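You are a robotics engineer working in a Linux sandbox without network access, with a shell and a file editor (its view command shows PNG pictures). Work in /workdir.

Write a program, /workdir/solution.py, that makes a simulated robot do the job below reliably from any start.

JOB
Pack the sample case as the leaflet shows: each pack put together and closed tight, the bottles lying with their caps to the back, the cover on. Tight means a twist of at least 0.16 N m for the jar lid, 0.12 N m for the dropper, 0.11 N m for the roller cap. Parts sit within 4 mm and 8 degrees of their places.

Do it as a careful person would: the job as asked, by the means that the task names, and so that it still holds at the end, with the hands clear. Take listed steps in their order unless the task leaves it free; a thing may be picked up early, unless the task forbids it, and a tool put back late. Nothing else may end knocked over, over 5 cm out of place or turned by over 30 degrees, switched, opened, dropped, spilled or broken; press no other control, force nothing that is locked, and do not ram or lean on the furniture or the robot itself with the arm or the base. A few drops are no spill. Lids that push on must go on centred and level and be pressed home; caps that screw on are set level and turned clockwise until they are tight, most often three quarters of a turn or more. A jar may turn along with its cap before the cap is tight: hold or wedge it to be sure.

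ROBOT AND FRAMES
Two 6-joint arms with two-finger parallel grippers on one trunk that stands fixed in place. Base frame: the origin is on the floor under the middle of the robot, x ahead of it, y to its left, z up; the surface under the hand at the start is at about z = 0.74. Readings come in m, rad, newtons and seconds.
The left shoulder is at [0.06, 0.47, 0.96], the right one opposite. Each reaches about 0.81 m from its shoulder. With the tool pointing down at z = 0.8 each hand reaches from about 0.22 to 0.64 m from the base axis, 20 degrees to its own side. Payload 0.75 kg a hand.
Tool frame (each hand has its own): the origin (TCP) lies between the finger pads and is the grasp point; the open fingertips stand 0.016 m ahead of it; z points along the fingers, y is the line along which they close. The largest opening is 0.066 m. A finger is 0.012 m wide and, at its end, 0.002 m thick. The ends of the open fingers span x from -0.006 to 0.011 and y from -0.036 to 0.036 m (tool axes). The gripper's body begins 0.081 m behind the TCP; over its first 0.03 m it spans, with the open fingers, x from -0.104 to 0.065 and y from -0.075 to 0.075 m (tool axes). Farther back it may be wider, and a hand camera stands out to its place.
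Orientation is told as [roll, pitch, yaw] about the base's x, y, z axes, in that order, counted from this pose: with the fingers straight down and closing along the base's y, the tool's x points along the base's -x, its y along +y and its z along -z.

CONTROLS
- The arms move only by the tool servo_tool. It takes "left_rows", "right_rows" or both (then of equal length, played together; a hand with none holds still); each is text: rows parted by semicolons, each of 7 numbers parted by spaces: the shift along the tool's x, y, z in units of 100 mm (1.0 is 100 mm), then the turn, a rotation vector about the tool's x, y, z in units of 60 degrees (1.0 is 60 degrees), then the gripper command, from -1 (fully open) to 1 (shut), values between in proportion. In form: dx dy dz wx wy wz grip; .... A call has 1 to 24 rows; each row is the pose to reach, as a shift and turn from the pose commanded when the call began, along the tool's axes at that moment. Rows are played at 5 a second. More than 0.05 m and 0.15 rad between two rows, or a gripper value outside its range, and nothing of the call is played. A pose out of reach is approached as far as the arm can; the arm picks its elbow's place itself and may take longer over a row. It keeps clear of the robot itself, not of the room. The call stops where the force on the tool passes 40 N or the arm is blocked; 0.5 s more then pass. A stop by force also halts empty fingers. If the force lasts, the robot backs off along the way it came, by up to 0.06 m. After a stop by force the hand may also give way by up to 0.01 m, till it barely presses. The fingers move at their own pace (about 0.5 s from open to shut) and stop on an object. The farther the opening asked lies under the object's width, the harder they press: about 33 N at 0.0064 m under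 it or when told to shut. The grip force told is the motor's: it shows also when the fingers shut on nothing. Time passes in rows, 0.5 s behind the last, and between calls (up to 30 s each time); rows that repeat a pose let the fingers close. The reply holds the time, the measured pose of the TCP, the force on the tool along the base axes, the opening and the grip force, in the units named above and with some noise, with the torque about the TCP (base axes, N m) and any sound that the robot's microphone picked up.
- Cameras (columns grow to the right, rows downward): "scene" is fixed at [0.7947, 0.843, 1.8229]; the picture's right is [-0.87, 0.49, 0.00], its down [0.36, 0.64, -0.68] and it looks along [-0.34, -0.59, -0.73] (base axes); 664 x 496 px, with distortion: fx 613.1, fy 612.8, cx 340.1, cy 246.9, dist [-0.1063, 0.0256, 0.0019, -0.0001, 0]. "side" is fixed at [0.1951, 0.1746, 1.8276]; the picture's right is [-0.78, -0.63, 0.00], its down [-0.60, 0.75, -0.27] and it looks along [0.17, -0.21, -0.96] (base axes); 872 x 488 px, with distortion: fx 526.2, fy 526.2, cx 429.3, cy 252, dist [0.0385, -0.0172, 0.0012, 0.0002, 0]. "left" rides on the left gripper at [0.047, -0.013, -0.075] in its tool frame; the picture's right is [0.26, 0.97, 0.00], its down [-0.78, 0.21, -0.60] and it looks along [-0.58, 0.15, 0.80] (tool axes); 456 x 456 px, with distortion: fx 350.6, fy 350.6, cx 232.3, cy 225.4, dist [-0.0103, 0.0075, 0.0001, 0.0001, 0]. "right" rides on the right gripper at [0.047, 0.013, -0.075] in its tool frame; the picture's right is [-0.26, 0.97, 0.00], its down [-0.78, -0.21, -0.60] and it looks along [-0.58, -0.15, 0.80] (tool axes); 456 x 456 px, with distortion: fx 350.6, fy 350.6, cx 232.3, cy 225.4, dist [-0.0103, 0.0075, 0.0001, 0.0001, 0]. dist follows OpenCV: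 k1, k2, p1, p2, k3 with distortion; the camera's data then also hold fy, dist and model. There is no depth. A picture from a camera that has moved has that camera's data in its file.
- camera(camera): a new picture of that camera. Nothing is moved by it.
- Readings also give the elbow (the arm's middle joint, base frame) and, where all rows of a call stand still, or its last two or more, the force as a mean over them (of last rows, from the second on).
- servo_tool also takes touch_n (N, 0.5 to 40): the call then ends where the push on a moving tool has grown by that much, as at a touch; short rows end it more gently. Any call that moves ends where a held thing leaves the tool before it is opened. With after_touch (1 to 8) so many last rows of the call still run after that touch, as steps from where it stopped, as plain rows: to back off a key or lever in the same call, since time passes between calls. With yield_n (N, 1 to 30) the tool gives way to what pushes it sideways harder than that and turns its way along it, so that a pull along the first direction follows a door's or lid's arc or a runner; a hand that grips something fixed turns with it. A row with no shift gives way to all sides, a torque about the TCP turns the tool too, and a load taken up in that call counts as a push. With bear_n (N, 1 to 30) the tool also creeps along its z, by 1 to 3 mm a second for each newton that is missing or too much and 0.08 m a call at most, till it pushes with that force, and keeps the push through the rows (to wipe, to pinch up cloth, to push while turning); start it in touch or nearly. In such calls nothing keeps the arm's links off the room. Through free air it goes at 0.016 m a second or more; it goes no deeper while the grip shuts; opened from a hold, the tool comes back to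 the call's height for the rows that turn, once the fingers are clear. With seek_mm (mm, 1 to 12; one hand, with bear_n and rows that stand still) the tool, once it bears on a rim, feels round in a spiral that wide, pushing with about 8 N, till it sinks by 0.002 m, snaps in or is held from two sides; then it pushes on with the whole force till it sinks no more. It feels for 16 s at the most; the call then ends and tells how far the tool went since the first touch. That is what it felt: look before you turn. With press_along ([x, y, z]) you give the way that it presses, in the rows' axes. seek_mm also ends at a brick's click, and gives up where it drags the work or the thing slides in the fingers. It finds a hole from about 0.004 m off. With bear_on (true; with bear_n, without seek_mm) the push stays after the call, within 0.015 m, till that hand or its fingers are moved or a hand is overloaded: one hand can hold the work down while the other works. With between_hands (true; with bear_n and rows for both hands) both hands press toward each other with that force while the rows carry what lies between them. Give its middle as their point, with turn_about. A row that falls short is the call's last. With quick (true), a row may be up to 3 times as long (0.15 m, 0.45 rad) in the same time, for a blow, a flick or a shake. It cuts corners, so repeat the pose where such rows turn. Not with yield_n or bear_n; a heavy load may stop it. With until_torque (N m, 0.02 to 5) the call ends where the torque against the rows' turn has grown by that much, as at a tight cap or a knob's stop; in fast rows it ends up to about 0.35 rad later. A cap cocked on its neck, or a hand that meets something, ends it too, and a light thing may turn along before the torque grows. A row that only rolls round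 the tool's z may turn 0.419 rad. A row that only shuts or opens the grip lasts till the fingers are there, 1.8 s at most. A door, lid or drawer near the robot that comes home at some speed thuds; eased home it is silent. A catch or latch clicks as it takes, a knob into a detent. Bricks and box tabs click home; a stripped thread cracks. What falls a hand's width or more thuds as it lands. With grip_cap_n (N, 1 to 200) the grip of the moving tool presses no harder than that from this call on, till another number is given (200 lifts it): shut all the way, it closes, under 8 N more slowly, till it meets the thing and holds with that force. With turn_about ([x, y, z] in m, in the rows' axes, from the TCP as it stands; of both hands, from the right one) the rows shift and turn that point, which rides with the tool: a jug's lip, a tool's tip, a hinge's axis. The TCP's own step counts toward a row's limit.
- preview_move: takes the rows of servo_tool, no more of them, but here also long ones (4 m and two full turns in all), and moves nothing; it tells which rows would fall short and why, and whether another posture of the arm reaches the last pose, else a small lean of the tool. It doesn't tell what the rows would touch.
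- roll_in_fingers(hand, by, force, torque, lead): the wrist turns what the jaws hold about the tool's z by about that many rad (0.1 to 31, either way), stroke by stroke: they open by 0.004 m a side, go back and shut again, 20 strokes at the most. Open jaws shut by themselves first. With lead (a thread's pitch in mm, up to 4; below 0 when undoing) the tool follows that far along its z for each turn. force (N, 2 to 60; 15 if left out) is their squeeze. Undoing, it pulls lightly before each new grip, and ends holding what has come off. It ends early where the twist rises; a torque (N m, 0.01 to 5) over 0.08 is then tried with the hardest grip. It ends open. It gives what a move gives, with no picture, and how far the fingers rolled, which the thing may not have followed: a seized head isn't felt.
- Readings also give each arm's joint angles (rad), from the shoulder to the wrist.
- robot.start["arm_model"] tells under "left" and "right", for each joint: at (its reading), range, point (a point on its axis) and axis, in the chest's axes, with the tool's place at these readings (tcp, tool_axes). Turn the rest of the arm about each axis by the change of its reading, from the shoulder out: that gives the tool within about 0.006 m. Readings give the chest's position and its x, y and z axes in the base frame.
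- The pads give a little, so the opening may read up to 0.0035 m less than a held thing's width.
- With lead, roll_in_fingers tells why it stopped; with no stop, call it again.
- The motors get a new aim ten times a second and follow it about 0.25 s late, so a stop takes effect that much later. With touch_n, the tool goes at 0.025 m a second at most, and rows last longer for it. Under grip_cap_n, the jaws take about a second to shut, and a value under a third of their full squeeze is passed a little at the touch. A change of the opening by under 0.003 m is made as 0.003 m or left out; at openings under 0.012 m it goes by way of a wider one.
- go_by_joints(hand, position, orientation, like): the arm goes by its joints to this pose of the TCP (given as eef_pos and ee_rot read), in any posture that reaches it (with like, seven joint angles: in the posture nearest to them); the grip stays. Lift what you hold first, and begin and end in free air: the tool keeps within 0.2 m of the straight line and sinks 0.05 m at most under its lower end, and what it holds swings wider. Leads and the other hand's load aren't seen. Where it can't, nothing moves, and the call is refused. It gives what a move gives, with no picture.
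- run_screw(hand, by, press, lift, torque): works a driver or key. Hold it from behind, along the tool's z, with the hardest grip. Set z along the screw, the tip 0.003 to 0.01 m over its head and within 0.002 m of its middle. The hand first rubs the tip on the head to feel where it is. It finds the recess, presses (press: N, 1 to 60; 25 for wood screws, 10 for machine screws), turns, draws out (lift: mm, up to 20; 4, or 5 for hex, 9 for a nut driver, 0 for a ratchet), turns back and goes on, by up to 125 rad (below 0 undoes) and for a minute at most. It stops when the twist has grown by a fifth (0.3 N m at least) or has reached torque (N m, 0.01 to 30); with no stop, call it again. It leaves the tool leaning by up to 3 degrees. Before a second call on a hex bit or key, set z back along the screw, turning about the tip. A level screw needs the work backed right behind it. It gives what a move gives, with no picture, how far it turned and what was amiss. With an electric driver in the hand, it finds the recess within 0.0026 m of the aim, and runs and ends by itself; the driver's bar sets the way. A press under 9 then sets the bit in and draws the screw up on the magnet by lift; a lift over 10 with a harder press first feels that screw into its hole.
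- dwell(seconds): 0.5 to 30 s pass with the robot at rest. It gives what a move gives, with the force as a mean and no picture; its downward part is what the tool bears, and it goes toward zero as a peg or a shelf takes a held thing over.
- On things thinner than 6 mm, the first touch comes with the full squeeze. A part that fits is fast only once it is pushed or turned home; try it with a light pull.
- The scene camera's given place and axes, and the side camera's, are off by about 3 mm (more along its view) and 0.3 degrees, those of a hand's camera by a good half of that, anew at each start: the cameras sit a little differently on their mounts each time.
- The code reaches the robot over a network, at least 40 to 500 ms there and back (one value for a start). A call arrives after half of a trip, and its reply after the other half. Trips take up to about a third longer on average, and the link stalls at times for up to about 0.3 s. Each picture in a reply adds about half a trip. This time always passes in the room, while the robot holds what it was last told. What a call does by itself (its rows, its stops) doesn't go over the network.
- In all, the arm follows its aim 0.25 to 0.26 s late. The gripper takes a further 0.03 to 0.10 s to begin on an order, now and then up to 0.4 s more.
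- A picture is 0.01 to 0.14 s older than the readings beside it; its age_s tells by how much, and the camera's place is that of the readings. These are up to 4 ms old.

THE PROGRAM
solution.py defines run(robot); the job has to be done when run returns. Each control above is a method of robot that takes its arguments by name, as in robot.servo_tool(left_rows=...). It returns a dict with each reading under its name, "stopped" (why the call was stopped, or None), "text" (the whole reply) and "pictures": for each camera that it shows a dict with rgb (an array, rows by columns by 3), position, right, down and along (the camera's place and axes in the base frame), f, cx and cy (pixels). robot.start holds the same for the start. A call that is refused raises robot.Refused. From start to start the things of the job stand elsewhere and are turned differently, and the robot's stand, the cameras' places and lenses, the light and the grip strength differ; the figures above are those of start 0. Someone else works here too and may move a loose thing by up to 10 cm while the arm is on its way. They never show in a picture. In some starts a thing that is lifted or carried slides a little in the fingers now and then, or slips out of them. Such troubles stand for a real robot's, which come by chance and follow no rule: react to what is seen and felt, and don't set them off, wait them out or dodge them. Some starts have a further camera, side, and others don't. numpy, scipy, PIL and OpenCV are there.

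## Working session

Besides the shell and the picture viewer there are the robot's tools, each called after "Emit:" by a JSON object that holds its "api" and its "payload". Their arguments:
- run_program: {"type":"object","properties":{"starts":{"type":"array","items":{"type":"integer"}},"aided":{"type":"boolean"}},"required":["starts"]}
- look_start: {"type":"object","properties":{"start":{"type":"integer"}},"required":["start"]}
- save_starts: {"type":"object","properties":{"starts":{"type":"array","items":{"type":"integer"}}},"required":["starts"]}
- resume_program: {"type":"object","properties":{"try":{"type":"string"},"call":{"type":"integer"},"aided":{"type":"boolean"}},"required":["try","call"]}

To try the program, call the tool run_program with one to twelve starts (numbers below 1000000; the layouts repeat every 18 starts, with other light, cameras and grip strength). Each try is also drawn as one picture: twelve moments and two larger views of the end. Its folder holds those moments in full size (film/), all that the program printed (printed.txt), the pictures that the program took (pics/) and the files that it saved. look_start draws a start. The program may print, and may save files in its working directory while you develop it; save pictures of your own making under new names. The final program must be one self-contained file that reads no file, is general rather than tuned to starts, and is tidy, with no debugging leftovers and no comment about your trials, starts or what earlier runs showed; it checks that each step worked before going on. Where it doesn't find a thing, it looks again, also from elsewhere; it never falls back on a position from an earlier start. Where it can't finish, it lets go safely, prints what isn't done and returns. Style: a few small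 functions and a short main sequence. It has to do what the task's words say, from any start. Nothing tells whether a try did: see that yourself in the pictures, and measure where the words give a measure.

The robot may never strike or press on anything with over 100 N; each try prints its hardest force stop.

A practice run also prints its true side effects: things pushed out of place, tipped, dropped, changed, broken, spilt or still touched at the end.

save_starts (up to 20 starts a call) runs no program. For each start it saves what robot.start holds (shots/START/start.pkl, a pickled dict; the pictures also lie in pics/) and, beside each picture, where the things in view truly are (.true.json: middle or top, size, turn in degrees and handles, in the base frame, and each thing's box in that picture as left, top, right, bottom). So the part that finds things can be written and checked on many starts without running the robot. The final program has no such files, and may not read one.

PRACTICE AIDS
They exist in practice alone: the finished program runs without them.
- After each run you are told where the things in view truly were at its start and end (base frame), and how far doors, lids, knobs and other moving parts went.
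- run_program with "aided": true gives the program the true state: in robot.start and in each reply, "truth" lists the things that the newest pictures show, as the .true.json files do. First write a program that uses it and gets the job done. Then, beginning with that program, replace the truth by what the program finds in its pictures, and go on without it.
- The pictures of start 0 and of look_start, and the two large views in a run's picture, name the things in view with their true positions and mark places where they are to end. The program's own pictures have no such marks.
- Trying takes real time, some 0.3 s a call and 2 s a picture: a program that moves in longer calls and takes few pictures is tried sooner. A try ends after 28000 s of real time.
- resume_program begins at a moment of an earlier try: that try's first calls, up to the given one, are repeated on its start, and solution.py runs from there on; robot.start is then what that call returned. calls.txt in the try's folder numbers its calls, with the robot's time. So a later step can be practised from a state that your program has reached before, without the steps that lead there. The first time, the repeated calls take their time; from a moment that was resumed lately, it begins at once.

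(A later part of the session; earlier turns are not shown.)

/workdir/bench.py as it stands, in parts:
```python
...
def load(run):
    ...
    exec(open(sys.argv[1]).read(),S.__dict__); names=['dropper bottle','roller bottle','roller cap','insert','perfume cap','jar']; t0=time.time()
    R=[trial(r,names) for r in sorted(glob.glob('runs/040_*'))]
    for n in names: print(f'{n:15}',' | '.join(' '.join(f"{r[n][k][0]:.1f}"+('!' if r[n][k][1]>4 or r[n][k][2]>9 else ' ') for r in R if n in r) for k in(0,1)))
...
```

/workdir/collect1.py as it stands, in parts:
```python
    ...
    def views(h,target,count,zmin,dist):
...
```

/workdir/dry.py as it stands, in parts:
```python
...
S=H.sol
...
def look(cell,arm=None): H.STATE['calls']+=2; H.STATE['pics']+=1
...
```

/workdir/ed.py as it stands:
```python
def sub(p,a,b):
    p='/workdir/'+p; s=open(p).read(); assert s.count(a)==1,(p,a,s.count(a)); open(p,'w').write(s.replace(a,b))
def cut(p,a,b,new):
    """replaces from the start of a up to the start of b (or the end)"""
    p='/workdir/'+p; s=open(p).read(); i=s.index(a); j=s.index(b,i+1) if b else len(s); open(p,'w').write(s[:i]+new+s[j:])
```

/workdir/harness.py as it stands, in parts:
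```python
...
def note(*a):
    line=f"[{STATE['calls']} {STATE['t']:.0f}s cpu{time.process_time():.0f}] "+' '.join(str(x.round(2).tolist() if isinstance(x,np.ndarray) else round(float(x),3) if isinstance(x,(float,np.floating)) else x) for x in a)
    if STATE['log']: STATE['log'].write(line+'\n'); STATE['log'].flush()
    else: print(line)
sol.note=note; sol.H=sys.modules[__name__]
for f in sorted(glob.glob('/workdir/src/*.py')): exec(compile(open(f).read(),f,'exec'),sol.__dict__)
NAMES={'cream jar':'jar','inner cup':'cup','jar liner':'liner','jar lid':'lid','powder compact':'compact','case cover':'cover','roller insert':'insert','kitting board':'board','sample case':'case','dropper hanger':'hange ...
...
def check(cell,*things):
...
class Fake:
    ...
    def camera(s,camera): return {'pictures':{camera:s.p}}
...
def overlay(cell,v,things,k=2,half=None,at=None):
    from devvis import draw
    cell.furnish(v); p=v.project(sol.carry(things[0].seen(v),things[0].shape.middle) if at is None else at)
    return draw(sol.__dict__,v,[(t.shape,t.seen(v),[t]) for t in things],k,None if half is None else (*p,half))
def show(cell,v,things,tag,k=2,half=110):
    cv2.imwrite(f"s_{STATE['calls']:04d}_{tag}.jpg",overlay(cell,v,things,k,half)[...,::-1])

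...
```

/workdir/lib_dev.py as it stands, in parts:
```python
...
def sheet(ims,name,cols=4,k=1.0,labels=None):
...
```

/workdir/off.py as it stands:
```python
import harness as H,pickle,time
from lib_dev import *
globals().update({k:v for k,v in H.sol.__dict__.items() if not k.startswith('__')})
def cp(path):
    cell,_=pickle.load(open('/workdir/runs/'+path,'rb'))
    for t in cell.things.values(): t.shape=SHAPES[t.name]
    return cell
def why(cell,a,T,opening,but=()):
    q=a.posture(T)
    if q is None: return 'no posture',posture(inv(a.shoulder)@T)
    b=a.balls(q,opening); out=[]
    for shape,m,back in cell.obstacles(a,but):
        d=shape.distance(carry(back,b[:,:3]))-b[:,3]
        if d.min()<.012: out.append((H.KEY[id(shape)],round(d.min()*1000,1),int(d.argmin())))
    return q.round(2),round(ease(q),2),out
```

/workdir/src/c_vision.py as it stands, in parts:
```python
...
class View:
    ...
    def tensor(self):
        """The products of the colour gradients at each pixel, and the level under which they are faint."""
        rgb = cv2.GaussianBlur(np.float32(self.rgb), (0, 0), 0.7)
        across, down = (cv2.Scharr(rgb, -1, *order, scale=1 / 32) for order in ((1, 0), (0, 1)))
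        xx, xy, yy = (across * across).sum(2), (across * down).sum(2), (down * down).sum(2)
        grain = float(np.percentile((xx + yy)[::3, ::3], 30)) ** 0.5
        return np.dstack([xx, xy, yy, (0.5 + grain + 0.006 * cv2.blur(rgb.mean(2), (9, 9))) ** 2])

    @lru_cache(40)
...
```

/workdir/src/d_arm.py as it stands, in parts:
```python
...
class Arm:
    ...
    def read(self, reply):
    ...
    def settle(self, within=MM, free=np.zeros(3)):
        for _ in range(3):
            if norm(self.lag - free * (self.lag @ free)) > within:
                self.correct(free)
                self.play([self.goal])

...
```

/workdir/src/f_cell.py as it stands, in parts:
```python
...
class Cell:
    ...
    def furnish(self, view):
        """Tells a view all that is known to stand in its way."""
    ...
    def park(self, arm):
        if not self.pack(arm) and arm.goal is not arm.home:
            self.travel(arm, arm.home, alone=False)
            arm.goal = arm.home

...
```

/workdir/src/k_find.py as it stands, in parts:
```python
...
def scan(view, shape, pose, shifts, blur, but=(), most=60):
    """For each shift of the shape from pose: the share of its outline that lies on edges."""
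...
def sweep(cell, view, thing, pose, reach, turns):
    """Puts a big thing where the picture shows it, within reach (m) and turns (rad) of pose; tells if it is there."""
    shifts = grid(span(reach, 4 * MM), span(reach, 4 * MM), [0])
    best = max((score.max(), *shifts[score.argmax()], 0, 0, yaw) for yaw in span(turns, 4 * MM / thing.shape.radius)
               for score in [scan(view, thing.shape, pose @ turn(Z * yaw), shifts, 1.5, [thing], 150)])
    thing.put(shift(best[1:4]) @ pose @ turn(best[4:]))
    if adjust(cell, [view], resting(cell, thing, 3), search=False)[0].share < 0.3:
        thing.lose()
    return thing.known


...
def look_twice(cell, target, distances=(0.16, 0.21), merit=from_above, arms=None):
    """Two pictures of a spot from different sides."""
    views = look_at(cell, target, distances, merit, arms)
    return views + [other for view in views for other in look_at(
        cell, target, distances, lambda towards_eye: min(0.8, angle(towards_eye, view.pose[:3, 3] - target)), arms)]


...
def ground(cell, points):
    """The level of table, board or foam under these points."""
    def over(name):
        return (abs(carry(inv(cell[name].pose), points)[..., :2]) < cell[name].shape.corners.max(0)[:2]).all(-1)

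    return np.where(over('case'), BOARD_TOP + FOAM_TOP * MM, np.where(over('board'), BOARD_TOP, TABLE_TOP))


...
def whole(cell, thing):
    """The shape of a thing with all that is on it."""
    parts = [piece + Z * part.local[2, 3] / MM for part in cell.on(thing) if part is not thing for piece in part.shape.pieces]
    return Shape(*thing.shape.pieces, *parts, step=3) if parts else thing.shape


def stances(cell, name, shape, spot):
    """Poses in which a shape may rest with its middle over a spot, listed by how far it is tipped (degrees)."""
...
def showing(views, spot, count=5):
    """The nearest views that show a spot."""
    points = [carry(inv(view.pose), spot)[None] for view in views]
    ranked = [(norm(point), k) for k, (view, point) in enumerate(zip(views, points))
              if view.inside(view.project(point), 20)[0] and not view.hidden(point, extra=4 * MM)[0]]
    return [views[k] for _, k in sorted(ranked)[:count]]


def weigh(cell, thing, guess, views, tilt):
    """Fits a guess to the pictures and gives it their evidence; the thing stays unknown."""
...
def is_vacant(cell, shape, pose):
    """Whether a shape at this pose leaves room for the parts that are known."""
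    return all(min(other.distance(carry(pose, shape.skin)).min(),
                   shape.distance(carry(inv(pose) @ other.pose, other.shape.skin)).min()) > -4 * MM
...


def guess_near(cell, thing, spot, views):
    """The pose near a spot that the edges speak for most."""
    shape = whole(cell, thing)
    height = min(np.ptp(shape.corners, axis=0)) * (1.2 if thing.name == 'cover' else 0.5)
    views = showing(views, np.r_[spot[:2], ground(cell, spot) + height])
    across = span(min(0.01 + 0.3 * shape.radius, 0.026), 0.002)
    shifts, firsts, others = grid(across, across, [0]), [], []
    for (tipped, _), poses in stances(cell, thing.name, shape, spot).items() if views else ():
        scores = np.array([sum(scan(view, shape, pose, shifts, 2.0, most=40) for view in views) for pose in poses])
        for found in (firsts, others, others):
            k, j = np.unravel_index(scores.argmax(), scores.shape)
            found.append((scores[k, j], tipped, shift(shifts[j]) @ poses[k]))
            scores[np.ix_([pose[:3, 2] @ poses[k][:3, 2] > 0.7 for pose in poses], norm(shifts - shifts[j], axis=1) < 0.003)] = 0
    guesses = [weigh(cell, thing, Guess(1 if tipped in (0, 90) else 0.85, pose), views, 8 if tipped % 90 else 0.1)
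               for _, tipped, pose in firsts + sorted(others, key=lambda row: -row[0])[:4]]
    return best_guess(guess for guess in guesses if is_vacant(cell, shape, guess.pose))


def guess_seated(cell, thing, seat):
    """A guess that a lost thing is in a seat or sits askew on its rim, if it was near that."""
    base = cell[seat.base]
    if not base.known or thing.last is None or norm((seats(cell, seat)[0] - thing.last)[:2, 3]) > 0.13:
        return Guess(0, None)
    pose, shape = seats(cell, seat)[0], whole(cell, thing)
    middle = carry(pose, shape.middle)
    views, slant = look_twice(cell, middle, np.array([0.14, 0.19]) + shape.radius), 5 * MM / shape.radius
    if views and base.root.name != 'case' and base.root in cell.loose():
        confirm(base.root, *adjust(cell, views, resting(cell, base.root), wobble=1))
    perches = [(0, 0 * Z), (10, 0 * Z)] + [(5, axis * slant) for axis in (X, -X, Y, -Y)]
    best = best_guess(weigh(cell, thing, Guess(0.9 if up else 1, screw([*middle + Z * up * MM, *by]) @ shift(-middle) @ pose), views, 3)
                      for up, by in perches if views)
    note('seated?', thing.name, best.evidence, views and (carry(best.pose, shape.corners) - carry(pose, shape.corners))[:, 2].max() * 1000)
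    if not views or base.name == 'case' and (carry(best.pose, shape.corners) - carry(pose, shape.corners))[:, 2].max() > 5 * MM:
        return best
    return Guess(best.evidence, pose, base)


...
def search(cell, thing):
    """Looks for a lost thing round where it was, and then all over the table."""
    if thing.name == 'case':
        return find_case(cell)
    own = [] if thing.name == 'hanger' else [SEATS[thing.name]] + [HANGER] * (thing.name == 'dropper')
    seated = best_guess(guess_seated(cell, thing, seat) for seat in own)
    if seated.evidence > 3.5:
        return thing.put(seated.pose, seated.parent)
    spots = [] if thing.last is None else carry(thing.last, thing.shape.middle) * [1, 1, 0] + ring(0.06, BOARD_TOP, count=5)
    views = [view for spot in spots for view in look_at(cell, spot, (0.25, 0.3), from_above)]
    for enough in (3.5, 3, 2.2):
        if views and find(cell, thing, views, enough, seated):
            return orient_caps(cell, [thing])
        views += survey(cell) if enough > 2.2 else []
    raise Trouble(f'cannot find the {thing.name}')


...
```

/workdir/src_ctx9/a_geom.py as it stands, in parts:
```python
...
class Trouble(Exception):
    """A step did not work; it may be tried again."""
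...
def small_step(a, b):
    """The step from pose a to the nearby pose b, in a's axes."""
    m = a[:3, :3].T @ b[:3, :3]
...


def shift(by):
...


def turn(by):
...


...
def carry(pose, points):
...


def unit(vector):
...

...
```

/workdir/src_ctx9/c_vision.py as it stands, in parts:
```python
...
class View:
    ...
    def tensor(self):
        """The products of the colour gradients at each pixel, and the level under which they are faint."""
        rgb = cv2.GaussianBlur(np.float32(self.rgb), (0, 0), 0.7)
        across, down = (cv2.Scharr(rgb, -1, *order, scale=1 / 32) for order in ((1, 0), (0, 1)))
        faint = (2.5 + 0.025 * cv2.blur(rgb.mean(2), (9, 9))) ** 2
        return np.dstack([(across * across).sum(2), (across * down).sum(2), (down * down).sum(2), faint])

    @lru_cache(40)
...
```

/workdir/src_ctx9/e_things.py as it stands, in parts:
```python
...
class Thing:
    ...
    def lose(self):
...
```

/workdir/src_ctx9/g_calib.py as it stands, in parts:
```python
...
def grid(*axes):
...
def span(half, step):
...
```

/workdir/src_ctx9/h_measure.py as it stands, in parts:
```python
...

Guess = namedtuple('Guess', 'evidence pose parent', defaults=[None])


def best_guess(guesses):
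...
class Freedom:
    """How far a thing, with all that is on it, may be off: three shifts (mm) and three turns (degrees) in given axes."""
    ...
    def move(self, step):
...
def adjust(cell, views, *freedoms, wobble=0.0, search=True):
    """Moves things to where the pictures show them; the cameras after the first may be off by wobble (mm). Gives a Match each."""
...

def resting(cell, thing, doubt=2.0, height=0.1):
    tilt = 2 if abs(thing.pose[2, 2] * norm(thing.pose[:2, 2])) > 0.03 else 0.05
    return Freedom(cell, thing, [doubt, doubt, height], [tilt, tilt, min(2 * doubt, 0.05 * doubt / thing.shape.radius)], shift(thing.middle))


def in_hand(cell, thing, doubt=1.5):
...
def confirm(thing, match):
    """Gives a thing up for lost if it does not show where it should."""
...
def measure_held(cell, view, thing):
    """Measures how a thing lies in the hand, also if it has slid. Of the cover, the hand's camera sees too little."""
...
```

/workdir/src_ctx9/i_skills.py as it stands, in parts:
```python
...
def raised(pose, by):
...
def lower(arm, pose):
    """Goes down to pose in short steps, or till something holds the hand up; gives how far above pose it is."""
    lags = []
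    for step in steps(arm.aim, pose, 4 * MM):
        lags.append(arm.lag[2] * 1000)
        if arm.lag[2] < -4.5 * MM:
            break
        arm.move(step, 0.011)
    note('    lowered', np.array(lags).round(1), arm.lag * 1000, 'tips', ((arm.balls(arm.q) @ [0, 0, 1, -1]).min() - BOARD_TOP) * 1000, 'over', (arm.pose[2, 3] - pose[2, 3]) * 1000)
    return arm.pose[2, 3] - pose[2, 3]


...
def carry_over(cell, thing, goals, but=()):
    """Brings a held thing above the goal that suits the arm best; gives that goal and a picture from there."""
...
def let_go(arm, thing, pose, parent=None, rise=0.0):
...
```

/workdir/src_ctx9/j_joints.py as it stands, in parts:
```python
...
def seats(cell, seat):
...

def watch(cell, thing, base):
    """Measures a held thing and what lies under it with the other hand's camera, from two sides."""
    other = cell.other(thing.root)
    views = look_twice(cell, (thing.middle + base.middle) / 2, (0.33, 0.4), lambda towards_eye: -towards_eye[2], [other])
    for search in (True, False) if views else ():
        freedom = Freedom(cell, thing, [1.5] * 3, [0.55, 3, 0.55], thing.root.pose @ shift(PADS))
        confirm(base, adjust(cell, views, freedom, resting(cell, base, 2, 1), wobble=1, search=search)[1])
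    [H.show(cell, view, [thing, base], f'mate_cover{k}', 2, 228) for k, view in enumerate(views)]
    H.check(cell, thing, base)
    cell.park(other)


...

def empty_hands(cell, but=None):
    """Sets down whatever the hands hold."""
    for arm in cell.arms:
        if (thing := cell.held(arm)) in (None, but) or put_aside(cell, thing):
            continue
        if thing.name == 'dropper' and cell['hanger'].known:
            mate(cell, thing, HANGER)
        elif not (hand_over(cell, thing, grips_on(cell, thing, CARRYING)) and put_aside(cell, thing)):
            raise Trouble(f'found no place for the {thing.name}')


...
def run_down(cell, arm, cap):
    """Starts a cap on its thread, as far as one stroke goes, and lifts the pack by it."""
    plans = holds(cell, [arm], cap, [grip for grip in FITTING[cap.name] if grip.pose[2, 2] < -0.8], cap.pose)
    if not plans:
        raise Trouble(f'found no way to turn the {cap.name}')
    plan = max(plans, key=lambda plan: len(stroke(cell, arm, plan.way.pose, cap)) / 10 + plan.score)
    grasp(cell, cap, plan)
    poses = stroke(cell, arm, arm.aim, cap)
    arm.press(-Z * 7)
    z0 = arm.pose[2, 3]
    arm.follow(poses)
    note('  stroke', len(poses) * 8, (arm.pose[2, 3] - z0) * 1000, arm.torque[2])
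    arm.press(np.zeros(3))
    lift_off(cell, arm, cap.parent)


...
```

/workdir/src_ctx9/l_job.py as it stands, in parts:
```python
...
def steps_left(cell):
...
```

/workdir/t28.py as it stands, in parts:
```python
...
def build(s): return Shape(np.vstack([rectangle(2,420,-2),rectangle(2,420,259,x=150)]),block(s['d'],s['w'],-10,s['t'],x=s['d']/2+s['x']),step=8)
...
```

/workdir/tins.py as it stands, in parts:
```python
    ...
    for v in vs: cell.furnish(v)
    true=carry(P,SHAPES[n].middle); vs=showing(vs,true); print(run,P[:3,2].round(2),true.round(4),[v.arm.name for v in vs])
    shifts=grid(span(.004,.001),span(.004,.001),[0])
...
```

```bash
cd /workdir; python3 - <<'EOF'
s=open('tins.py').read()
s=s.replace("true=carry(P,SHAPES[n].middle); vs=showing(vs,true);","""tr=views[max(t for t in views if t<=at[n])].truth; m='roller bottle'; true=np.array(tr[n]['centre'])+cell[m].middle-tr[m]['centre']; vs=showing(vs,true)
    gs=[weigh(cell,cell[n],Guess(1,shift(true)@turn(Z*a*DEG)@turn(Y*tr[n]['tilt']*DEG)@shift(-SHAPES[n].middle)),vs,.1) for a in range(0,360,10)]; g=best_guess(gs); P=g.pose; true=carry(P,SHAPES[n].middle); print(tr[n],g.evidence)
   """)
open('tins.py','w').write(s)
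EOF
python3 tins.py
```

```text
{'name': 'roller insert', 'centre': [0.417, -0.407, 0.757], 'size': [0.015, 0.015, 0.02], 'yaw': 84.0, 'tilt': 90, 'foot_top_z': [0.75, 0.765], 'call': 215} 2.759621972896711
runs/040_start47 [0.06 1.   0.  ] [ 0.4158 -0.4106  0.7577] ['right', 'right', 'right', 'right', 'right']
   2 0.2 0.06 [ 0. -1.  0.] 0.01 |   2 0.21 0.07 [1. 0. 0.] 0.07 |   2 0.21 0.32 [1. 2. 0.] 0.03 |   2 0.22 0.42 [3. 0. 0.] 0.34 |   2 0.24 0.19 [4. 3. 0.] -0.09 |
   3 0.2 -0.04 [ 0. -1.  0.] -0.07 |   3 0.21 -0.05 [1. 0. 0.] -0.05 |   3 0.21 0.2 [1. 2. 0.] 0.06 |   3 0.22 0.27 [3. 0. 0.] 0.21 |   3 0.24 0.08 [4. 3. 0.] -0.08 |
90 0.74 26 0.62 [ 0.57 -0.82  0.  ] [  5.   -8.  -10.2]
90 0.75 26 0.71 [0.75 0.66 0.  ] [ 5.  -4.  -0.2]
0 0.74 1 1.3 [0. 0. 1.] [ 3.  -8.  -7.8]
0 0.75 1 0.96 [0. 0. 1.] [ 1.  -8.   2.2]
180 0.74 1 1.06 [ 0.  0. -1.] [ 1.  -8.  -7.8]
180 0.75 1 0.93 [ 0.  0. -1.] [-1.  -8.   2.2]
75 0.74 25 0.58 [0.85 0.47 0.26] [  1.5  -7.7 -10. ]
75 0.75 25 0.7 [-0.9   0.36  0.26] [ 8.4 -7.8  0. ]
105 0.74 25 0.75 [ 0.85 -0.47 -0.26] [  9.5 -10.3  -8.9]
105 0.75 25 0.88 [-0.18  0.95 -0.26] [ 0.9 -1.4  1.1]
{'name': 'roller insert', 'centre': [0.485, -0.5, 0.748], 'size': [0.015, 0.015, 0.02], 'yaw': 37.0, 'tilt': 72, 'foot_top_z': [0.735, 0.76], 'call': 223} 5.089826396064352
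runs/040_start51 [-0.04  0.95  0.31] [ 0.4799 -0.5045  0.7488] ['right', 'right', 'right', 'right', 'right']
   2 0.2 0.37 [0. 0. 0.] 0.37 |   2 0.21 0.5 [-1.  0.  0.] 0.47 |   2 0.3 0.12 [4. 3. 0.] -0.0 |   2 0.32 0.09 [-1.  0.  0.] 0.07 |   2 0.34 0.21 [-1.  0.  0.] 0.2 |
   3 0.2 0.23 [0. 0. 0.] 0.23 |   3 0.21 0.37 [-1.  0.  0.] 0.36 |   3 0.3 0.05 [4. 3. 0.] -0.06 |   3 0.32 -0.02 [0. 1. 0.] -0.02 |   3 0.34 0.09 [-1.  1.  0.] 0.09 |
90 0.74 26 0.7 [ 0.75 -0.66  0.  ] [ 5.   0.  -1.3]
0 0.74 1 0.9 [0. 0. 1.] [-1.   2.   1.2]
180 0.74 1 0.76 [ 0.  0. -1.] [-1.   2.   1.2]
75 0.74 25 0.99 [-0.18  0.95  0.26] [ 0.9  0.6 -1. ]
105 0.74 25 1.0 [ 0.06 -0.96 -0.26] [ 1.  -4.6 -0. ]
```

```bash
cd /workdir; python3 - <<'EOF'
import sys
from bench import *
run=sorted(glob.glob('runs/040_*'))[4]
cell,views,at,sv=load(run); n='insert'
for m in SEARCH_ORDER[SEARCH_ORDER.index(n):]: cell[m].local=None
vs=[v for t,v in views.items() if t<=at[n]]
for v in vs: cell.furnish(v)
tr=views[max(t for t in views if t<=at[n])].truth; m='roller bottle'; true=np.array(tr[n]['centre'])+cell[m].middle-tr[m]['centre']; vs=showing(vs,true)
gs=[weigh(cell,cell[n],Guess(1,shift(true+[dx,dy,0])@turn(Z*a*DEG)@turn(Y*90*DEG)@shift(-SHAPES[n].middle)),vs,.1) for a in (-100,-90,-80) for dx in (-.003,0,.003) for dy in (-.006,-.003,0,.003)]; g=best_guess(gs); P=g.pose
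print(g.evidence,P[:3,2],carry(P,SHAPES[n].middle)-true)
shifts=grid(span(.004,.001),span(.004,.001),[0])
for blur in (1.2,2,3):
  for v in vs:
    s=scan(v,SHAPES[n],P,shifts,blur,most=40); print('  ',blur,s.max().round(2),shifts[s.argmax()]*1000,s[len(s)//2].round(2),end=' |')
  print()
cell[n].put(P)
sheet([H.overlay(cell,v,[cell[n]],4,35) for v in vs],'a',5,1,list('abcde'))
EOF
```

```text
5.1695732728709896 [-0.07967782 -0.99682067 -0.00002685] [ 0.00199814 -0.0046064   0.00028194]
   1.2 0.27 [-1.  0.  0.] 0.21 |   1.2 0.32 [-3.  0.  0.] 0.2 |   1.2 0.42 [-1.  2.  0.] -0.47 |   1.2 0.42 [0. 0. 0.] 0.42 |   1.2 0.37 [4. 3. 0.] -0.0 |
   2 0.07 [-2.  0.  0.] 0.03 |   2 0.15 [-3.  0.  0.] 0.09 |   2 0.18 [-1.  2.  0.] -0.33 |   2 0.22 [0. 0. 0.] 0.22 |   2 0.23 [4. 3. 0.] 0.03 |
   3 -0.09 [ 0. -1.  0.] -0.12 |   3 0.03 [-2. -1.  0.] -0.02 |   3 0.01 [-1.  2.  0.] -0.24 |   3 0.09 [0. 1. 0.] 0.09 |   3 0.18 [ 4. -3.  0.] 0.05 |
```

View /workdir/view/a.png

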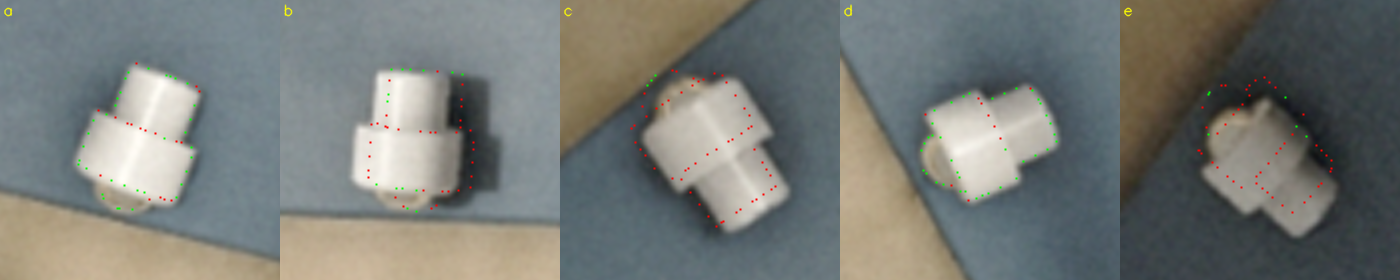

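```bash
cd /workdir; python3 - <<'EOF'
from ed import *
import shutil
shutil.copy('src_ctx9/c_vision.py','src/c_vision.py')
sub('src/c_vision.py','''        faint = (2.5 + 0.025 * cv2.blur(rgb.mean(2), (9, 9))) ** 2
        return np.dstack([(across * across).sum(2), (across * down).sum(2), (down * down).sum(2), faint])
''','''        xx, xy, yy = (across * across).sum(2), (across * down).sum(2), (down * down).sum(2)
        grain = float(np.percentile((xx + yy)[::3, ::3], 30)) ** 0.5
        return np.dstack([xx, xy, yy, (0.5 + grain + 0.006 * cv2.blur(rgb.mean(2), (9, 9))) ** 2])
''')
EOF
cat > /tmp/gn.py <<'EOF'
def guess_near(cell, thing, spot, views):
    shape = whole(cell, thing)
    height = min(np.ptp(shape.corners, axis=0)) * (1.2 if thing.name == 'cover' else 0.5)
    views = showing(views, np.r_[spot[:2], ground(cell, spot) + height])
    across = span(min(0.01 + 0.3 * shape.radius, 0.026), 0.002)
    shifts, firsts, others = grid(across, across, [0]), [], []
    near = cdist(shifts, shifts) < 0.003
    for (tipped, _), poses in stances(cell, thing.name, shape, spot).items() if views else ():
        each = np.array([[scan(view, shape, pose, shifts, BLUR, most=40) for pose in poses] for view in views])
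        from scipy.ndimage import maximum_filter
        loose = maximum_filter(each.reshape(-1, len(across), len(across)), (1, 3, 3)).reshape(each.shape)
        scores = each[0] + (LOOSE * loose[1:] + (1 - LOOSE) * each[1:]).sum(0)
        for found in (firsts, others, others):
            k, j = np.unravel_index(scores.argmax(), scores.shape)
            found.append((scores[k, j], tipped, shift(shifts[j]) @ poses[k]))
            scores[np.ix_([pose[:3, 2] @ poses[k][:3, 2] > 0.7 for pose in poses], norm(shifts - shifts[j], axis=1) < APART)] = 0
    guesses = [weigh(cell, thing, Guess(1 if tipped in (0, 90) else 0.85, pose), views, 8 if tipped % 90 else 0.1)
               for _, tipped, pose in firsts + sorted(others, key=lambda row: -row[0])[:MORE]]
    return best_guess(guess for guess in guesses if is_vacant(cell, shape, guess.pose))
EOF
for v in "2.0,0.8,0.003,4" "1.4,0.8,0.003,4" "1.4,0.8,0.005,7" "1.4,0.5,0.005,7"; do (echo "BLUR,LOOSE,APART,MORE=$v"; cat /tmp/gn.py) > /tmp/p_$v.py; done
ls /tmp/p_*.py | xargs -P2 -I{} sh -c 'python3 bench.py {} > {}.txt 2>&1'; tail -n 8 /tmp/p_*.txt
```

```text
==> /tmp/p_1.4,0.5,0.005,7.py.txt <==
dropper bottle  2.9  9.1  7.6  6.7  9.2  10.2  4.8  10.2  | 7.2  10.1  9.2  10.7  9.5  10.5  10.0  9.8 
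roller bottle   7.4  5.1  8.4  5.3  5.0  4.1  5.0  7.1  | 7.6  7.0  8.8  6.3  6.0  6.9  7.6  9.1 
roller cap      6.8  6.3  3.9  7.6  5.4! 7.4  6.6  5.6  | 8.7  6.7  8.6  8.1  6.6  9.3  8.2  6.9 
insert          4.0  4.2  3.3  2.5  4.2! 3.5  2.1! 1.4! | 5.9  5.1  8.7  4.8  4.8! 7.6  5.4  3.9 
perfume cap     4.5  5.2  6.0  4.4  3.3  3.9  3.6  3.8  | 8.1  7.5  8.3  5.9  6.7  7.2  8.1  7.3 
jar             7.1  6.5  5.6  5.5  8.3  5.7  9.7  | 13.5  10.4  13.0  10.5  11.7  12.3  14.1 
71

==> /tmp/p_1.4,0.8,0.003,4.py.txt <==
dropper bottle  2.9  9.2  7.8  6.7  9.2  10.2  5.0  10.2  | 7.2  10.1  9.2  10.7  9.6  10.5  10.0  9.5 
roller bottle   7.4  5.1  8.4  5.3  5.0  4.1  5.0  7.1  | 7.6  7.0  8.8  6.3  6.1  6.9  7.6  9.1 
roller cap      6.8  6.3  3.9  7.6  5.4! 7.4  6.6  5.6  | 8.7  6.7  8.6  8.1  6.6  9.3  8.2  8.6 
insert          4.0  4.2  3.3  2.5  4.2! 3.5  2.1  1.4! | 5.9  5.1  8.7  4.8  4.8! 7.6  5.5  3.7 
perfume cap     4.6  5.2  6.1  4.5  3.3  3.9  3.6  3.8  | 8.1  7.5  8.3  7.3  6.7  7.2  8.1  7.3 
jar             7.1  7.7  6.0  5.5  8.4  5.7  9.7  | 13.9  10.4  12.7  10.5  11.8  12.3  14.1 
68

==> /tmp/p_1.4,0.8,0.005,7.py.txt <==
dropper bottle  2.9  9.1  7.6  6.7  9.2  10.2  4.8  10.2  | 7.2  10.1  9.2  10.7  9.6  10.5  10.0  9.5 
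roller bottle   7.4  5.1  8.4  5.3  5.0  4.1  5.0  7.1  | 7.6  7.0  8.8  6.3  6.1  6.9  7.6  9.1 
roller cap      6.8  6.3  3.9  7.6  5.4! 7.4  6.6  5.6  | 8.7  6.7  8.6  8.1  6.6  9.3  8.2  6.7 
insert          4.0  4.2  3.3  2.5  4.2! 3.5  2.1! 1.4! | 5.9  5.1  8.7  4.8  4.8! 7.6  5.2  3.7 
perfume cap     4.5  5.2  6.0  4.5  3.3  3.9  3.6  3.8  | 8.1  7.5  8.3  7.3  6.7  7.2  8.1  7.3 
jar             7.1  7.7  5.6  5.5  8.3  5.7  9.7  | 13.9  10.4  12.7  10.5  11.7  12.3  14.1 
69

==> /tmp/p_2.0,0.8,0.003,4.py.txt <==
dropper bottle  2.9  9.2  7.8  6.7  9.3  10.2  5.0  10.2  | 7.2  10.1  9.2  10.7  9.6  10.5  10.0  9.5 
roller bottle   7.4  5.1  8.4  5.3  5.0  4.1  5.0  7.1  | 7.6  7.0  8.8  6.3  6.3  6.9  7.6  8.8 
roller cap      6.8  6.7  3.9  7.6  5.4! 7.5  6.7  5.6  | 8.7  6.7  8.6  8.1  6.6  9.3  8.2  6.7 
insert          3.9  4.2  3.3  2.5  4.2! 3.5  2.1  1.2  | 5.9  5.1  8.7  4.8  4.8! 7.6  5.5  3.7 
perfume cap     4.5  5.2  6.1  4.5  3.3  3.9  3.6  3.8  | 8.1  7.5  8.3  7.3  6.7  7.2  8.1  7.3 
jar             7.1  7.7  6.0  5.5  8.3  5.7  9.7  | 13.5  10.4  12.7  10.5  11.8  12.3  14.1 
66
```

```bash
cd /workdir; python3 - <<'EOF'
from ed import *
sub('src/k_find.py','''def guess_near(cell, thing, spot, views):''','''def vote(views, shape, pose, across):
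    """The sum of the views' scans over a square of shifts; all views but the first may be a step off."""
    first, *others = (scan(view, shape, pose, grid(across, across, [0]), 1.4, most=40) for view in views)
    return first + sum(0.2 * other + 0.8 * cv2.dilate(other.reshape(len(across), -1), None).ravel() for other in others)


def guess_near(cell, thing, spot, views):''')
sub('src/k_find.py','''np.array([sum(scan(view, shape, pose, shifts, 2.0, most=40) for view in views) for pose in poses])''','''np.array([vote(views, shape, pose, across) for pose in poses])''')
sub('src/k_find.py','''    if views and base.root.name != 'case' and base.root in cell.loose():
        confirm(base.root, *adjust(cell, views, resting(cell, base.root), wobble=1))
    perches''','''    if views and base.root in cell.loose():
        confirm(base.root, *adjust(cell, views, resting(cell, base.root, 4), wobble=1))
    pose = seats(cell, seat)[0]
    middle = carry(pose, shape.middle)
    perches''')
sub('src/k_find.py','''    pose, shape = seats(cell, seat)[0], whole(cell, thing)
    middle = carry(pose, shape.middle)
    views, slant = look_twice(cell, middle, np.array([0.14, 0.19]) + shape.radius), 5 * MM / shape.radius
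''','''    shape = whole(cell, thing)
    views = look_twice(cell, carry(seats(cell, seat)[0], shape.middle), np.array([0.14, 0.19]) + shape.radius)
''')
sub('src/k_find.py','''[(5, axis * slant) for axis in''','''[(5, axis * 5 * MM / shape.radius) for axis in''')
sub('src/h_measure.py','''def resting(cell, thing, doubt=2.0, height=0.1):''','''def resting(cell, thing, doubt=3.0, height=0.1):''')
sub('src/k_find.py','''resting(cell, thing, 3), search=False)''','''resting(cell, thing), search=False)''')
cut('src/j_joints.py','def watch(','def empty_hands(','''def watch(cell, view, thing, case):
    """Measures a held thing and the case under it, from two sides, with the other hand's camera."""
    other = cell.other(thing.root)
    views = look_twice(cell, thing.middle - Z * 30 * MM, (0.25, 0.3) + thing.shape.radius * np.array([0.55, 0.7]),
                       lambda towards_eye: -towards_eye[2], [other])
    cell.park(other)
    for search in (True, False) if views else ():
        freedom = Freedom(cell, thing, [1.5] * 3, [0.55, 3, 0.55], thing.root.pose @ shift(PADS))
        confirm(case, adjust(cell, views, freedom, resting(cell, case, 2, 1), wobble=1, search=search)[1])
    H.check(cell, thing, case)
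    if thing.name != 'cover':
        for search in (not views, False):
            adjust(cell, [view] + views, in_hand(cell, thing), resting(cell, case, 2, 1), wobble=2, search=search)
    [H.show(cell, view, cell.on(thing) + [case], f'mate_{thing.name}{k}', 1, 228) for k, view in enumerate([view] + views)]


def peer(cell, view, thing, base, close):
    """Measures a held thing and what stands under it, from where the hand is and again from the pose `close` on the base."""
    arm = thing.root
    confirm(base.root, *adjust(cell, [view], resting(cell, base.root)))
    arm.move(base.pose @ close @ inv(thing.local))
    arm.settle()
    views, held = [view, cell.look(arm)], thing.local
    measure_held(cell, views[1], thing)
    if norm(small_step(held, thing.local) / np.repeat([1.5 * MM, 3 * DEG], 3)) > 1:
        del views[0]
    adjust(cell, views, in_hand(cell, thing, 0.7), resting(cell, base.root, 1, 1.2 if len(views) > 1 else 0.1))
    H.show(cell, views[-1], [thing, base], 'mate_' + thing.name, 1, 228)


def line_up(cell, thing, seat):
    """Brings a held thing over its seat and measures both; gives the pose that it is to have in the seat's base."""
    base = cell[seat.base]
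    goal, view = carry_over(cell, thing, seats(cell, seat), cell.on(base.root))
    local = inv(base.pose) @ goal
    if base.name == 'case':
        watch(cell, view, thing, base)
    else:
        peer(cell, view, thing, base, raised(local, seat.entry + 5 * MM))
    H.check(cell, thing, base)
    return local


def mate(cell, thing, seat):
    """Lowers a held thing into a seat and lets go. Where it lands on the rim, it tries a little to the side."""
    arm, base = thing.root, cell[seat.base]
    height = base.root.pose[2, 3]
    local = line_up(cell, thing, seat)
    path = [base.pose @ step @ local @ inv(thing.local) for step in (*seat.lead, shift(-Z * MM))]
    base.root.local[2, 3] = height
    ahead = unit((path[-1] @ arm.mount)[:3, 2] * [1, 1, 0])
    for along, across in ((0, 0), (1, 0), (-1, 0), (0, 1), (0, -1), (2, 0), (-2, 0), (1, 1), (-1, -1), (1, -1), (-1, 1)):
        aside = [shift((along * ahead + across * np.cross(Z, ahead)) * 1.5 * MM) @ pose for pose in path]
        arm.move(raised(aside[0], min(seat.entry + MM, arm.pose[2, 3] - path[-1][2, 3]) + 3 * MM), 0.03)
        arm.settle(free=Z)
        if [lower(arm, pose) for pose in aside][-1] < seat.play:
            let_go(arm, thing, base.pose @ local, base, 1.5 * MM * ('bottle' in thing.name) - 2 * MM * ('bottle' in base.name))
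            return check_seat(cell, arm, thing, seat)
    raise Trouble(f'the {thing.name} did not go into its seat')


def shows_seated(cell, view, thing):
    root, local = thing.root, thing.local
    adjust(cell, [view], resting(cell, root, 4))
    middle = thing.middle
    match, = adjust(cell, [view], Freedom(cell, thing, [1.5] * 3, [0.3] * 3, shift(middle)))
    off, thing.local = norm(thing.middle - middle), local
    H.show(cell, view, [thing], 'seated_' + thing.name, 1, 228)
    return match.share > 0.25 and off < 4.5 * MM


def check_seat(cell, arm, thing, seat):
    """Makes sure that a thing sits in its seat: from two sides if that is in the case or if there is doubt."""
    if seat.base == 'case' or not shows_seated(cell, cell.look(arm), thing):
        thing.lose()
        guess = guess_seated(cell, thing, seat)
        if guess.evidence > CERTAIN:
            thing.put(guess.pose, guess.parent)
    H.check(cell, thing)
    if thing.parent is not cell[seat.base]:
        raise Trouble(f'the {thing.name} does not seem to be in its seat')


''')
sub('src/k_find.py','''    if seated.evidence > 3.5:''','''    if seated.evidence > CERTAIN:''')
sub('src/k_find.py','''    for enough in (3.5, 3, 2.2):''','''    for enough in (CERTAIN, 3, 2.2):''')
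sub('src/h_measure.py','''Guess = namedtuple('Guess', 'evidence pose parent', defaults=[None])
''','''Guess = namedtuple('Guess', 'evidence pose parent', defaults=[None])
CERTAIN = 3.5
''')
EOF
cat dry.py | head -60; cat > exp.py <<'EOF'
def go(robot):
    run(robot); note('END left:',[(a.__name__,n) for a,n in steps_left(H.STATE['cell'])])
EOF
```

```text
"""dev: runs the planning of the whole job with a perfect make-believe robot"""
from off import *
S=H.sol
class Rob:
    Refused=KeyError
    def __init__(s,n): s.start=start(n)
def call(cell,control,**k): H.STATE['calls']+=1; cell.heard+='snap'; return {'stopped':None}
def play(arm,path,**o):
    arm.goal=arm.q=path[-1]; H.STATE['calls']+=1+len(path)//24; H.STATE['t']+=len(path)/5+1; arm.cell.heard+='snap'
    if arm.grip>arm.opening-.002 or not arm.holding: arm.opening=arm.grip; arm.holding=False
S.Arm.play=play; S.Cell.call=call
def look(cell,arm=None): H.STATE['calls']+=2; H.STATE['pics']+=1
S.Cell.look=look; S.adjust=lambda cell,views,*f,**k:[Match(.7,100)]*len(f); H.show=lambda *a,**k:None
S.review=S.watch=lambda *a:None
def close_on(arm,thing,grip):
    S.creep_to(arm,thing.pose@grip.pose,arm.aim[:3,2]); arm.grip=0; arm.opening=grip.width; arm.holding=True; return True
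S.close_on=close_on
def twist_tight(arm,giver,axis,twist): arm.follow(S.turning(arm.aim,axis,3)); return True
S.twist_tight=twist_tight
def layout(n,flip=0):
    cell=Cell(Rob(n)); T={H.NAMES.get(k,k):v for k,v in truth(n).items()}
    for name in cell.things:
        if name=='leaflet': continue
        if name not in T: print('  not in truth',name); continue
        t=dict(T[name])
        if name=='perfume bottle' and t['tilt']<45: t['yaw']+=90
        if name in('perfume bottle','dropper bottle','perfume cap') and t['tilt']>45: t['yaw']-=90
        if n==12 and name=='perfume bottle': t['yaw']=0
        elif flip and t['tilt']>45: t['yaw']+=180
        cell[name].put(H.true_pose(t,name))
    cell['dropper'].put(cell['hanger'].pose@HANGING,cell['hanger'])
    f=[f for f in glob.glob('/workdir/runs/03[89]_start*/leaflet.npy') if int(f.split('start')[1].split('/')[0])%18==n]
    cell['leaflet'].put(np.load(f[0]))
    for a in cell.arms: a.q=a.goal=a.home
    return cell
if __name__=='__main__':
    import sys,io
    verbose='-v' in sys.argv
    for n in [int(a) for a in sys.argv[1:] if a.isdigit()]:
        for flip in (0,1) if '-f' in sys.argv else (0,):
            log=io.StringIO(); H.STATE.update(log=None if verbose else log,calls=0,t=0,pics=0); cell=layout(n,flip); t0=time.time(); res='OK'
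            try: S.work(cell)
            except Trouble as e: res=f'FAIL {steps_left(cell)[0][1]}: {e}'
            L=log.getvalue().splitlines()
            print(n,flip,res,'calls',H.STATE['calls'],'cpu',round(time.time()-t0),'reloc',[' '.join(l.split('relocate ')[1].split('[')[0].split()) for l in L if 'relocate' in l],'low',[' '.join(l.split('grasp ')[1].split('[')[0].split()) for l in L if 'grasp' in l and float(l.rsplit('[',1)[0].split()[-1])<1.0],'meet',sum('meeting' in l for l in L),list(dict.fromkeys(l.split('TROUBLE')[1] for l in L if 'TROUBLE' in l)),flush=True)
```

```bash
cd /workdir; python3 - <<'EOF'
from ed import *
sub('src/j_joints.py','''    root, local = thing.root, thing.local
    adjust(cell, [view], resting(cell, root, 4))
    middle = thing.middle
''','''    if thing.root.name != 'case':
        adjust(cell, [view], resting(cell, thing.root, 4))
    local, middle = thing.local, thing.middle
''')
sub('dry.py','S.review=S.watch=lambda','S.review=S.watch=S.check_seat=lambda')
EOF
(timeout 560 python3 dry.py 0 1 2 3 4 5 6 7 8 > /tmp/d1.txt 2>&1 &  timeout 560 python3 dry.py 9 10 11 12 13 14 15 16 17 > /tmp/d2.txt 2>&1; wait); cut -c1-260 /tmp/d1.txt /tmp/d2.txt
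```

```text
0 0 OK calls 547 cpu 25 reloc ['perfume bottle 0.3 None', 'perfume bottle 1.465', 'compact 1.719'] low [] meet 5 []
1 0 OK calls 582 cpu 23 reloc ['insert 1.25', 'perfume bottle 0.847', 'perfume bottle 0.3 None', 'perfume bottle 1.639'] low ['perfume bottle right 0.797'] meet 5 []
2 0 OK calls 654 cpu 31 reloc ['dropper bottle 1.577', 'insert 1.379', 'roller cap 0.3 None', 'roller cap 0.3 None', 'roller bottle 1.655', 'roller cap 1.517', 'perfume bottle 0.3 None', 'perfume bottle 1.539', 'compact 1.628'] low [] meet 5 [' found no free w
3 0 OK calls 547 cpu 23 reloc ['perfume bottle 0.3 None', 'perfume bottle 1.548', 'compact 1.894'] low ['insert right 0.77'] meet 5 []
4 0 OK calls 587 cpu 26 reloc ['insert 1.766', 'roller cap 1.834', 'perfume bottle 0.3 None', 'perfume bottle 1.68', 'compact 1.722'] low [] meet 5 []
5 0 OK calls 607 cpu 22 reloc ['roller bottle 1.25', 'roller cap 1.846', 'perfume bottle 0.3 None', 'perfume bottle 1.537', 'compact 1.654'] low [] meet 5 []
6 0 OK calls 532 cpu 21 reloc ['roller bottle 1.395 None', 'roller bottle 1.395 None', 'perfume bottle 0.3 None', 'perfume bottle 1.533'] low ['insert right 0.873'] meet 5 []
7 0 OK calls 557 cpu 24 reloc ['dropper bottle 1.514', 'perfume bottle 0.3 None', 'perfume bottle 1.53'] low ['insert right 0.888'] meet 5 []
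8 0 OK calls 557 cpu 24 reloc ['roller cap 1.777', 'perfume bottle 0.3 None', 'perfume bottle 1.317'] low [] meet 5 []
9 0 OK calls 560 cpu 28 reloc ['roller cap 1.739', 'perfume bottle 0.3 None', 'perfume bottle 1.514'] low [] meet 5 []
10 0 OK calls 552 cpu 20 reloc ['dropper bottle 1.535', 'perfume bottle 0.3 None', 'perfume bottle 1.698'] low [] meet 5 []
11 0 OK calls 584 cpu 24 reloc ['insert 1.811', 'perfume bottle 0.3 None', 'perfume bottle 1.528', 'compact 1.77'] low [] meet 5 []
12 0 OK calls 641 cpu 29 reloc ['roller cap 1.73', 'perfume bottle 0.3 None', 'perfume bottle 1.206', 'perfume bottle 0.3 None', 'perfume bottle 1.71', 'perfume bottle 1.377', 'perfume bottle 0.3 None', 'perfume bottle 1.68', 'compact 1.8'] low [] meet 5 [' fo
13 0 OK calls 527 cpu 24 reloc ['perfume bottle 0.3 None', 'perfume bottle 1.546'] low [] meet 5 []
14 0 OK calls 539 cpu 18 reloc ['perfume bottle 0.3 None', 'perfume bottle 1.415'] low [] meet 5 []
15 0 OK calls 536 cpu 23 reloc ['perfume bottle 0.3 None', 'perfume bottle 1.315'] low [] meet 5 []
16 0 OK calls 534 cpu 22 reloc ['perfume bottle 0.3 None', 'perfume bottle 1.506'] low [] meet 5 []
17 0 OK calls 569 cpu 34 reloc ['liner 1.137', 'roller cap 1.709', 'perfume bottle 0.3 None', 'perfume bottle 1.68'] low [] meet 5 []
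```

```bash
cd /workdir; cp solution.py loader.py; python3 - <<'EOF'
from ed import *
sub('src/i_skills.py','    lags = []\n','    lags = []  # dev\n')
sub('src/i_skills.py','lags.append(arm.lag[2] * 1000)\n','lags.append(arm.lag[2] * 1000)  # dev\n')
sub('src/j_joints.py','    z0 = arm.pose[2, 3]\n','    z0 = arm.pose[2, 3]  # dev\n')
EOF
cat > build.py <<'EOF'
"""dev: src/*.py without the logging -> final.py (copy to solution.py for a real try; loader.py is the dev loader)"""
import ast,glob,re
text=''.join(open(f).read() for f in sorted(glob.glob('/workdir/src/*.py'))); lines=text.split('\n'); drop=set()
for n in ast.walk(ast.parse(text)):
    if isinstance(n,(ast.Expr,ast.Assign)) and any(isinstance(m,ast.Name) and m.id in('note','H') for m in ast.walk(n)): drop|=set(range(n.lineno-1,n.end_lineno))
text='\n'.join(l for k,l in enumerate(lines) if k not in drop and not l.endswith('# dev')); lines=text.split('\n')
for n in ast.walk(ast.parse(text)):
    if isinstance(n,ast.ExceptHandler) and n.name and not any(isinstance(m,ast.Name) and m.id==n.name for m in ast.walk(n)): lines[n.lineno-1]=lines[n.lineno-1].replace(' as '+n.name,'')
text='\n'.join(lines); open('/workdir/final.py','w').write(text); tree=ast.parse(text)
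for f in ast.walk(tree):
    if isinstance(f,ast.FunctionDef):
        names=[m for m in ast.walk(f) if isinstance(m,ast.Name)]; loads={m.id for m in names if isinstance(m.ctx,ast.Load)}
        un=({m.id for m in names if isinstance(m.ctx,ast.Store)}|{a.arg for a in f.args.args})-loads-{'_','self'}
        if un: print('unused in',f.name,un)
words=re.findall(r'\w+',text)
print('used once:',[n for n in [f.name for f in ast.walk(tree) if isinstance(f,(ast.FunctionDef,ast.ClassDef))]+[m.id for s in tree.body if isinstance(s,ast.Assign) for t in s.targets for m in ast.walk(t) if isinstance(m,ast.Name)] if words.count(n)==1])
print(len(lines),'lines; over 130:',sum(len(l)>130 for l in lines),'longest',max(map(len,lines)))
EOF
python3 build.py; python3 -c "import final"
```

```text
unused in sag_and_slack {'upper'}
unused in meeting {'taker'}
used once: ['__getitem__']
2164 lines; over 130: 8 longest 141
```

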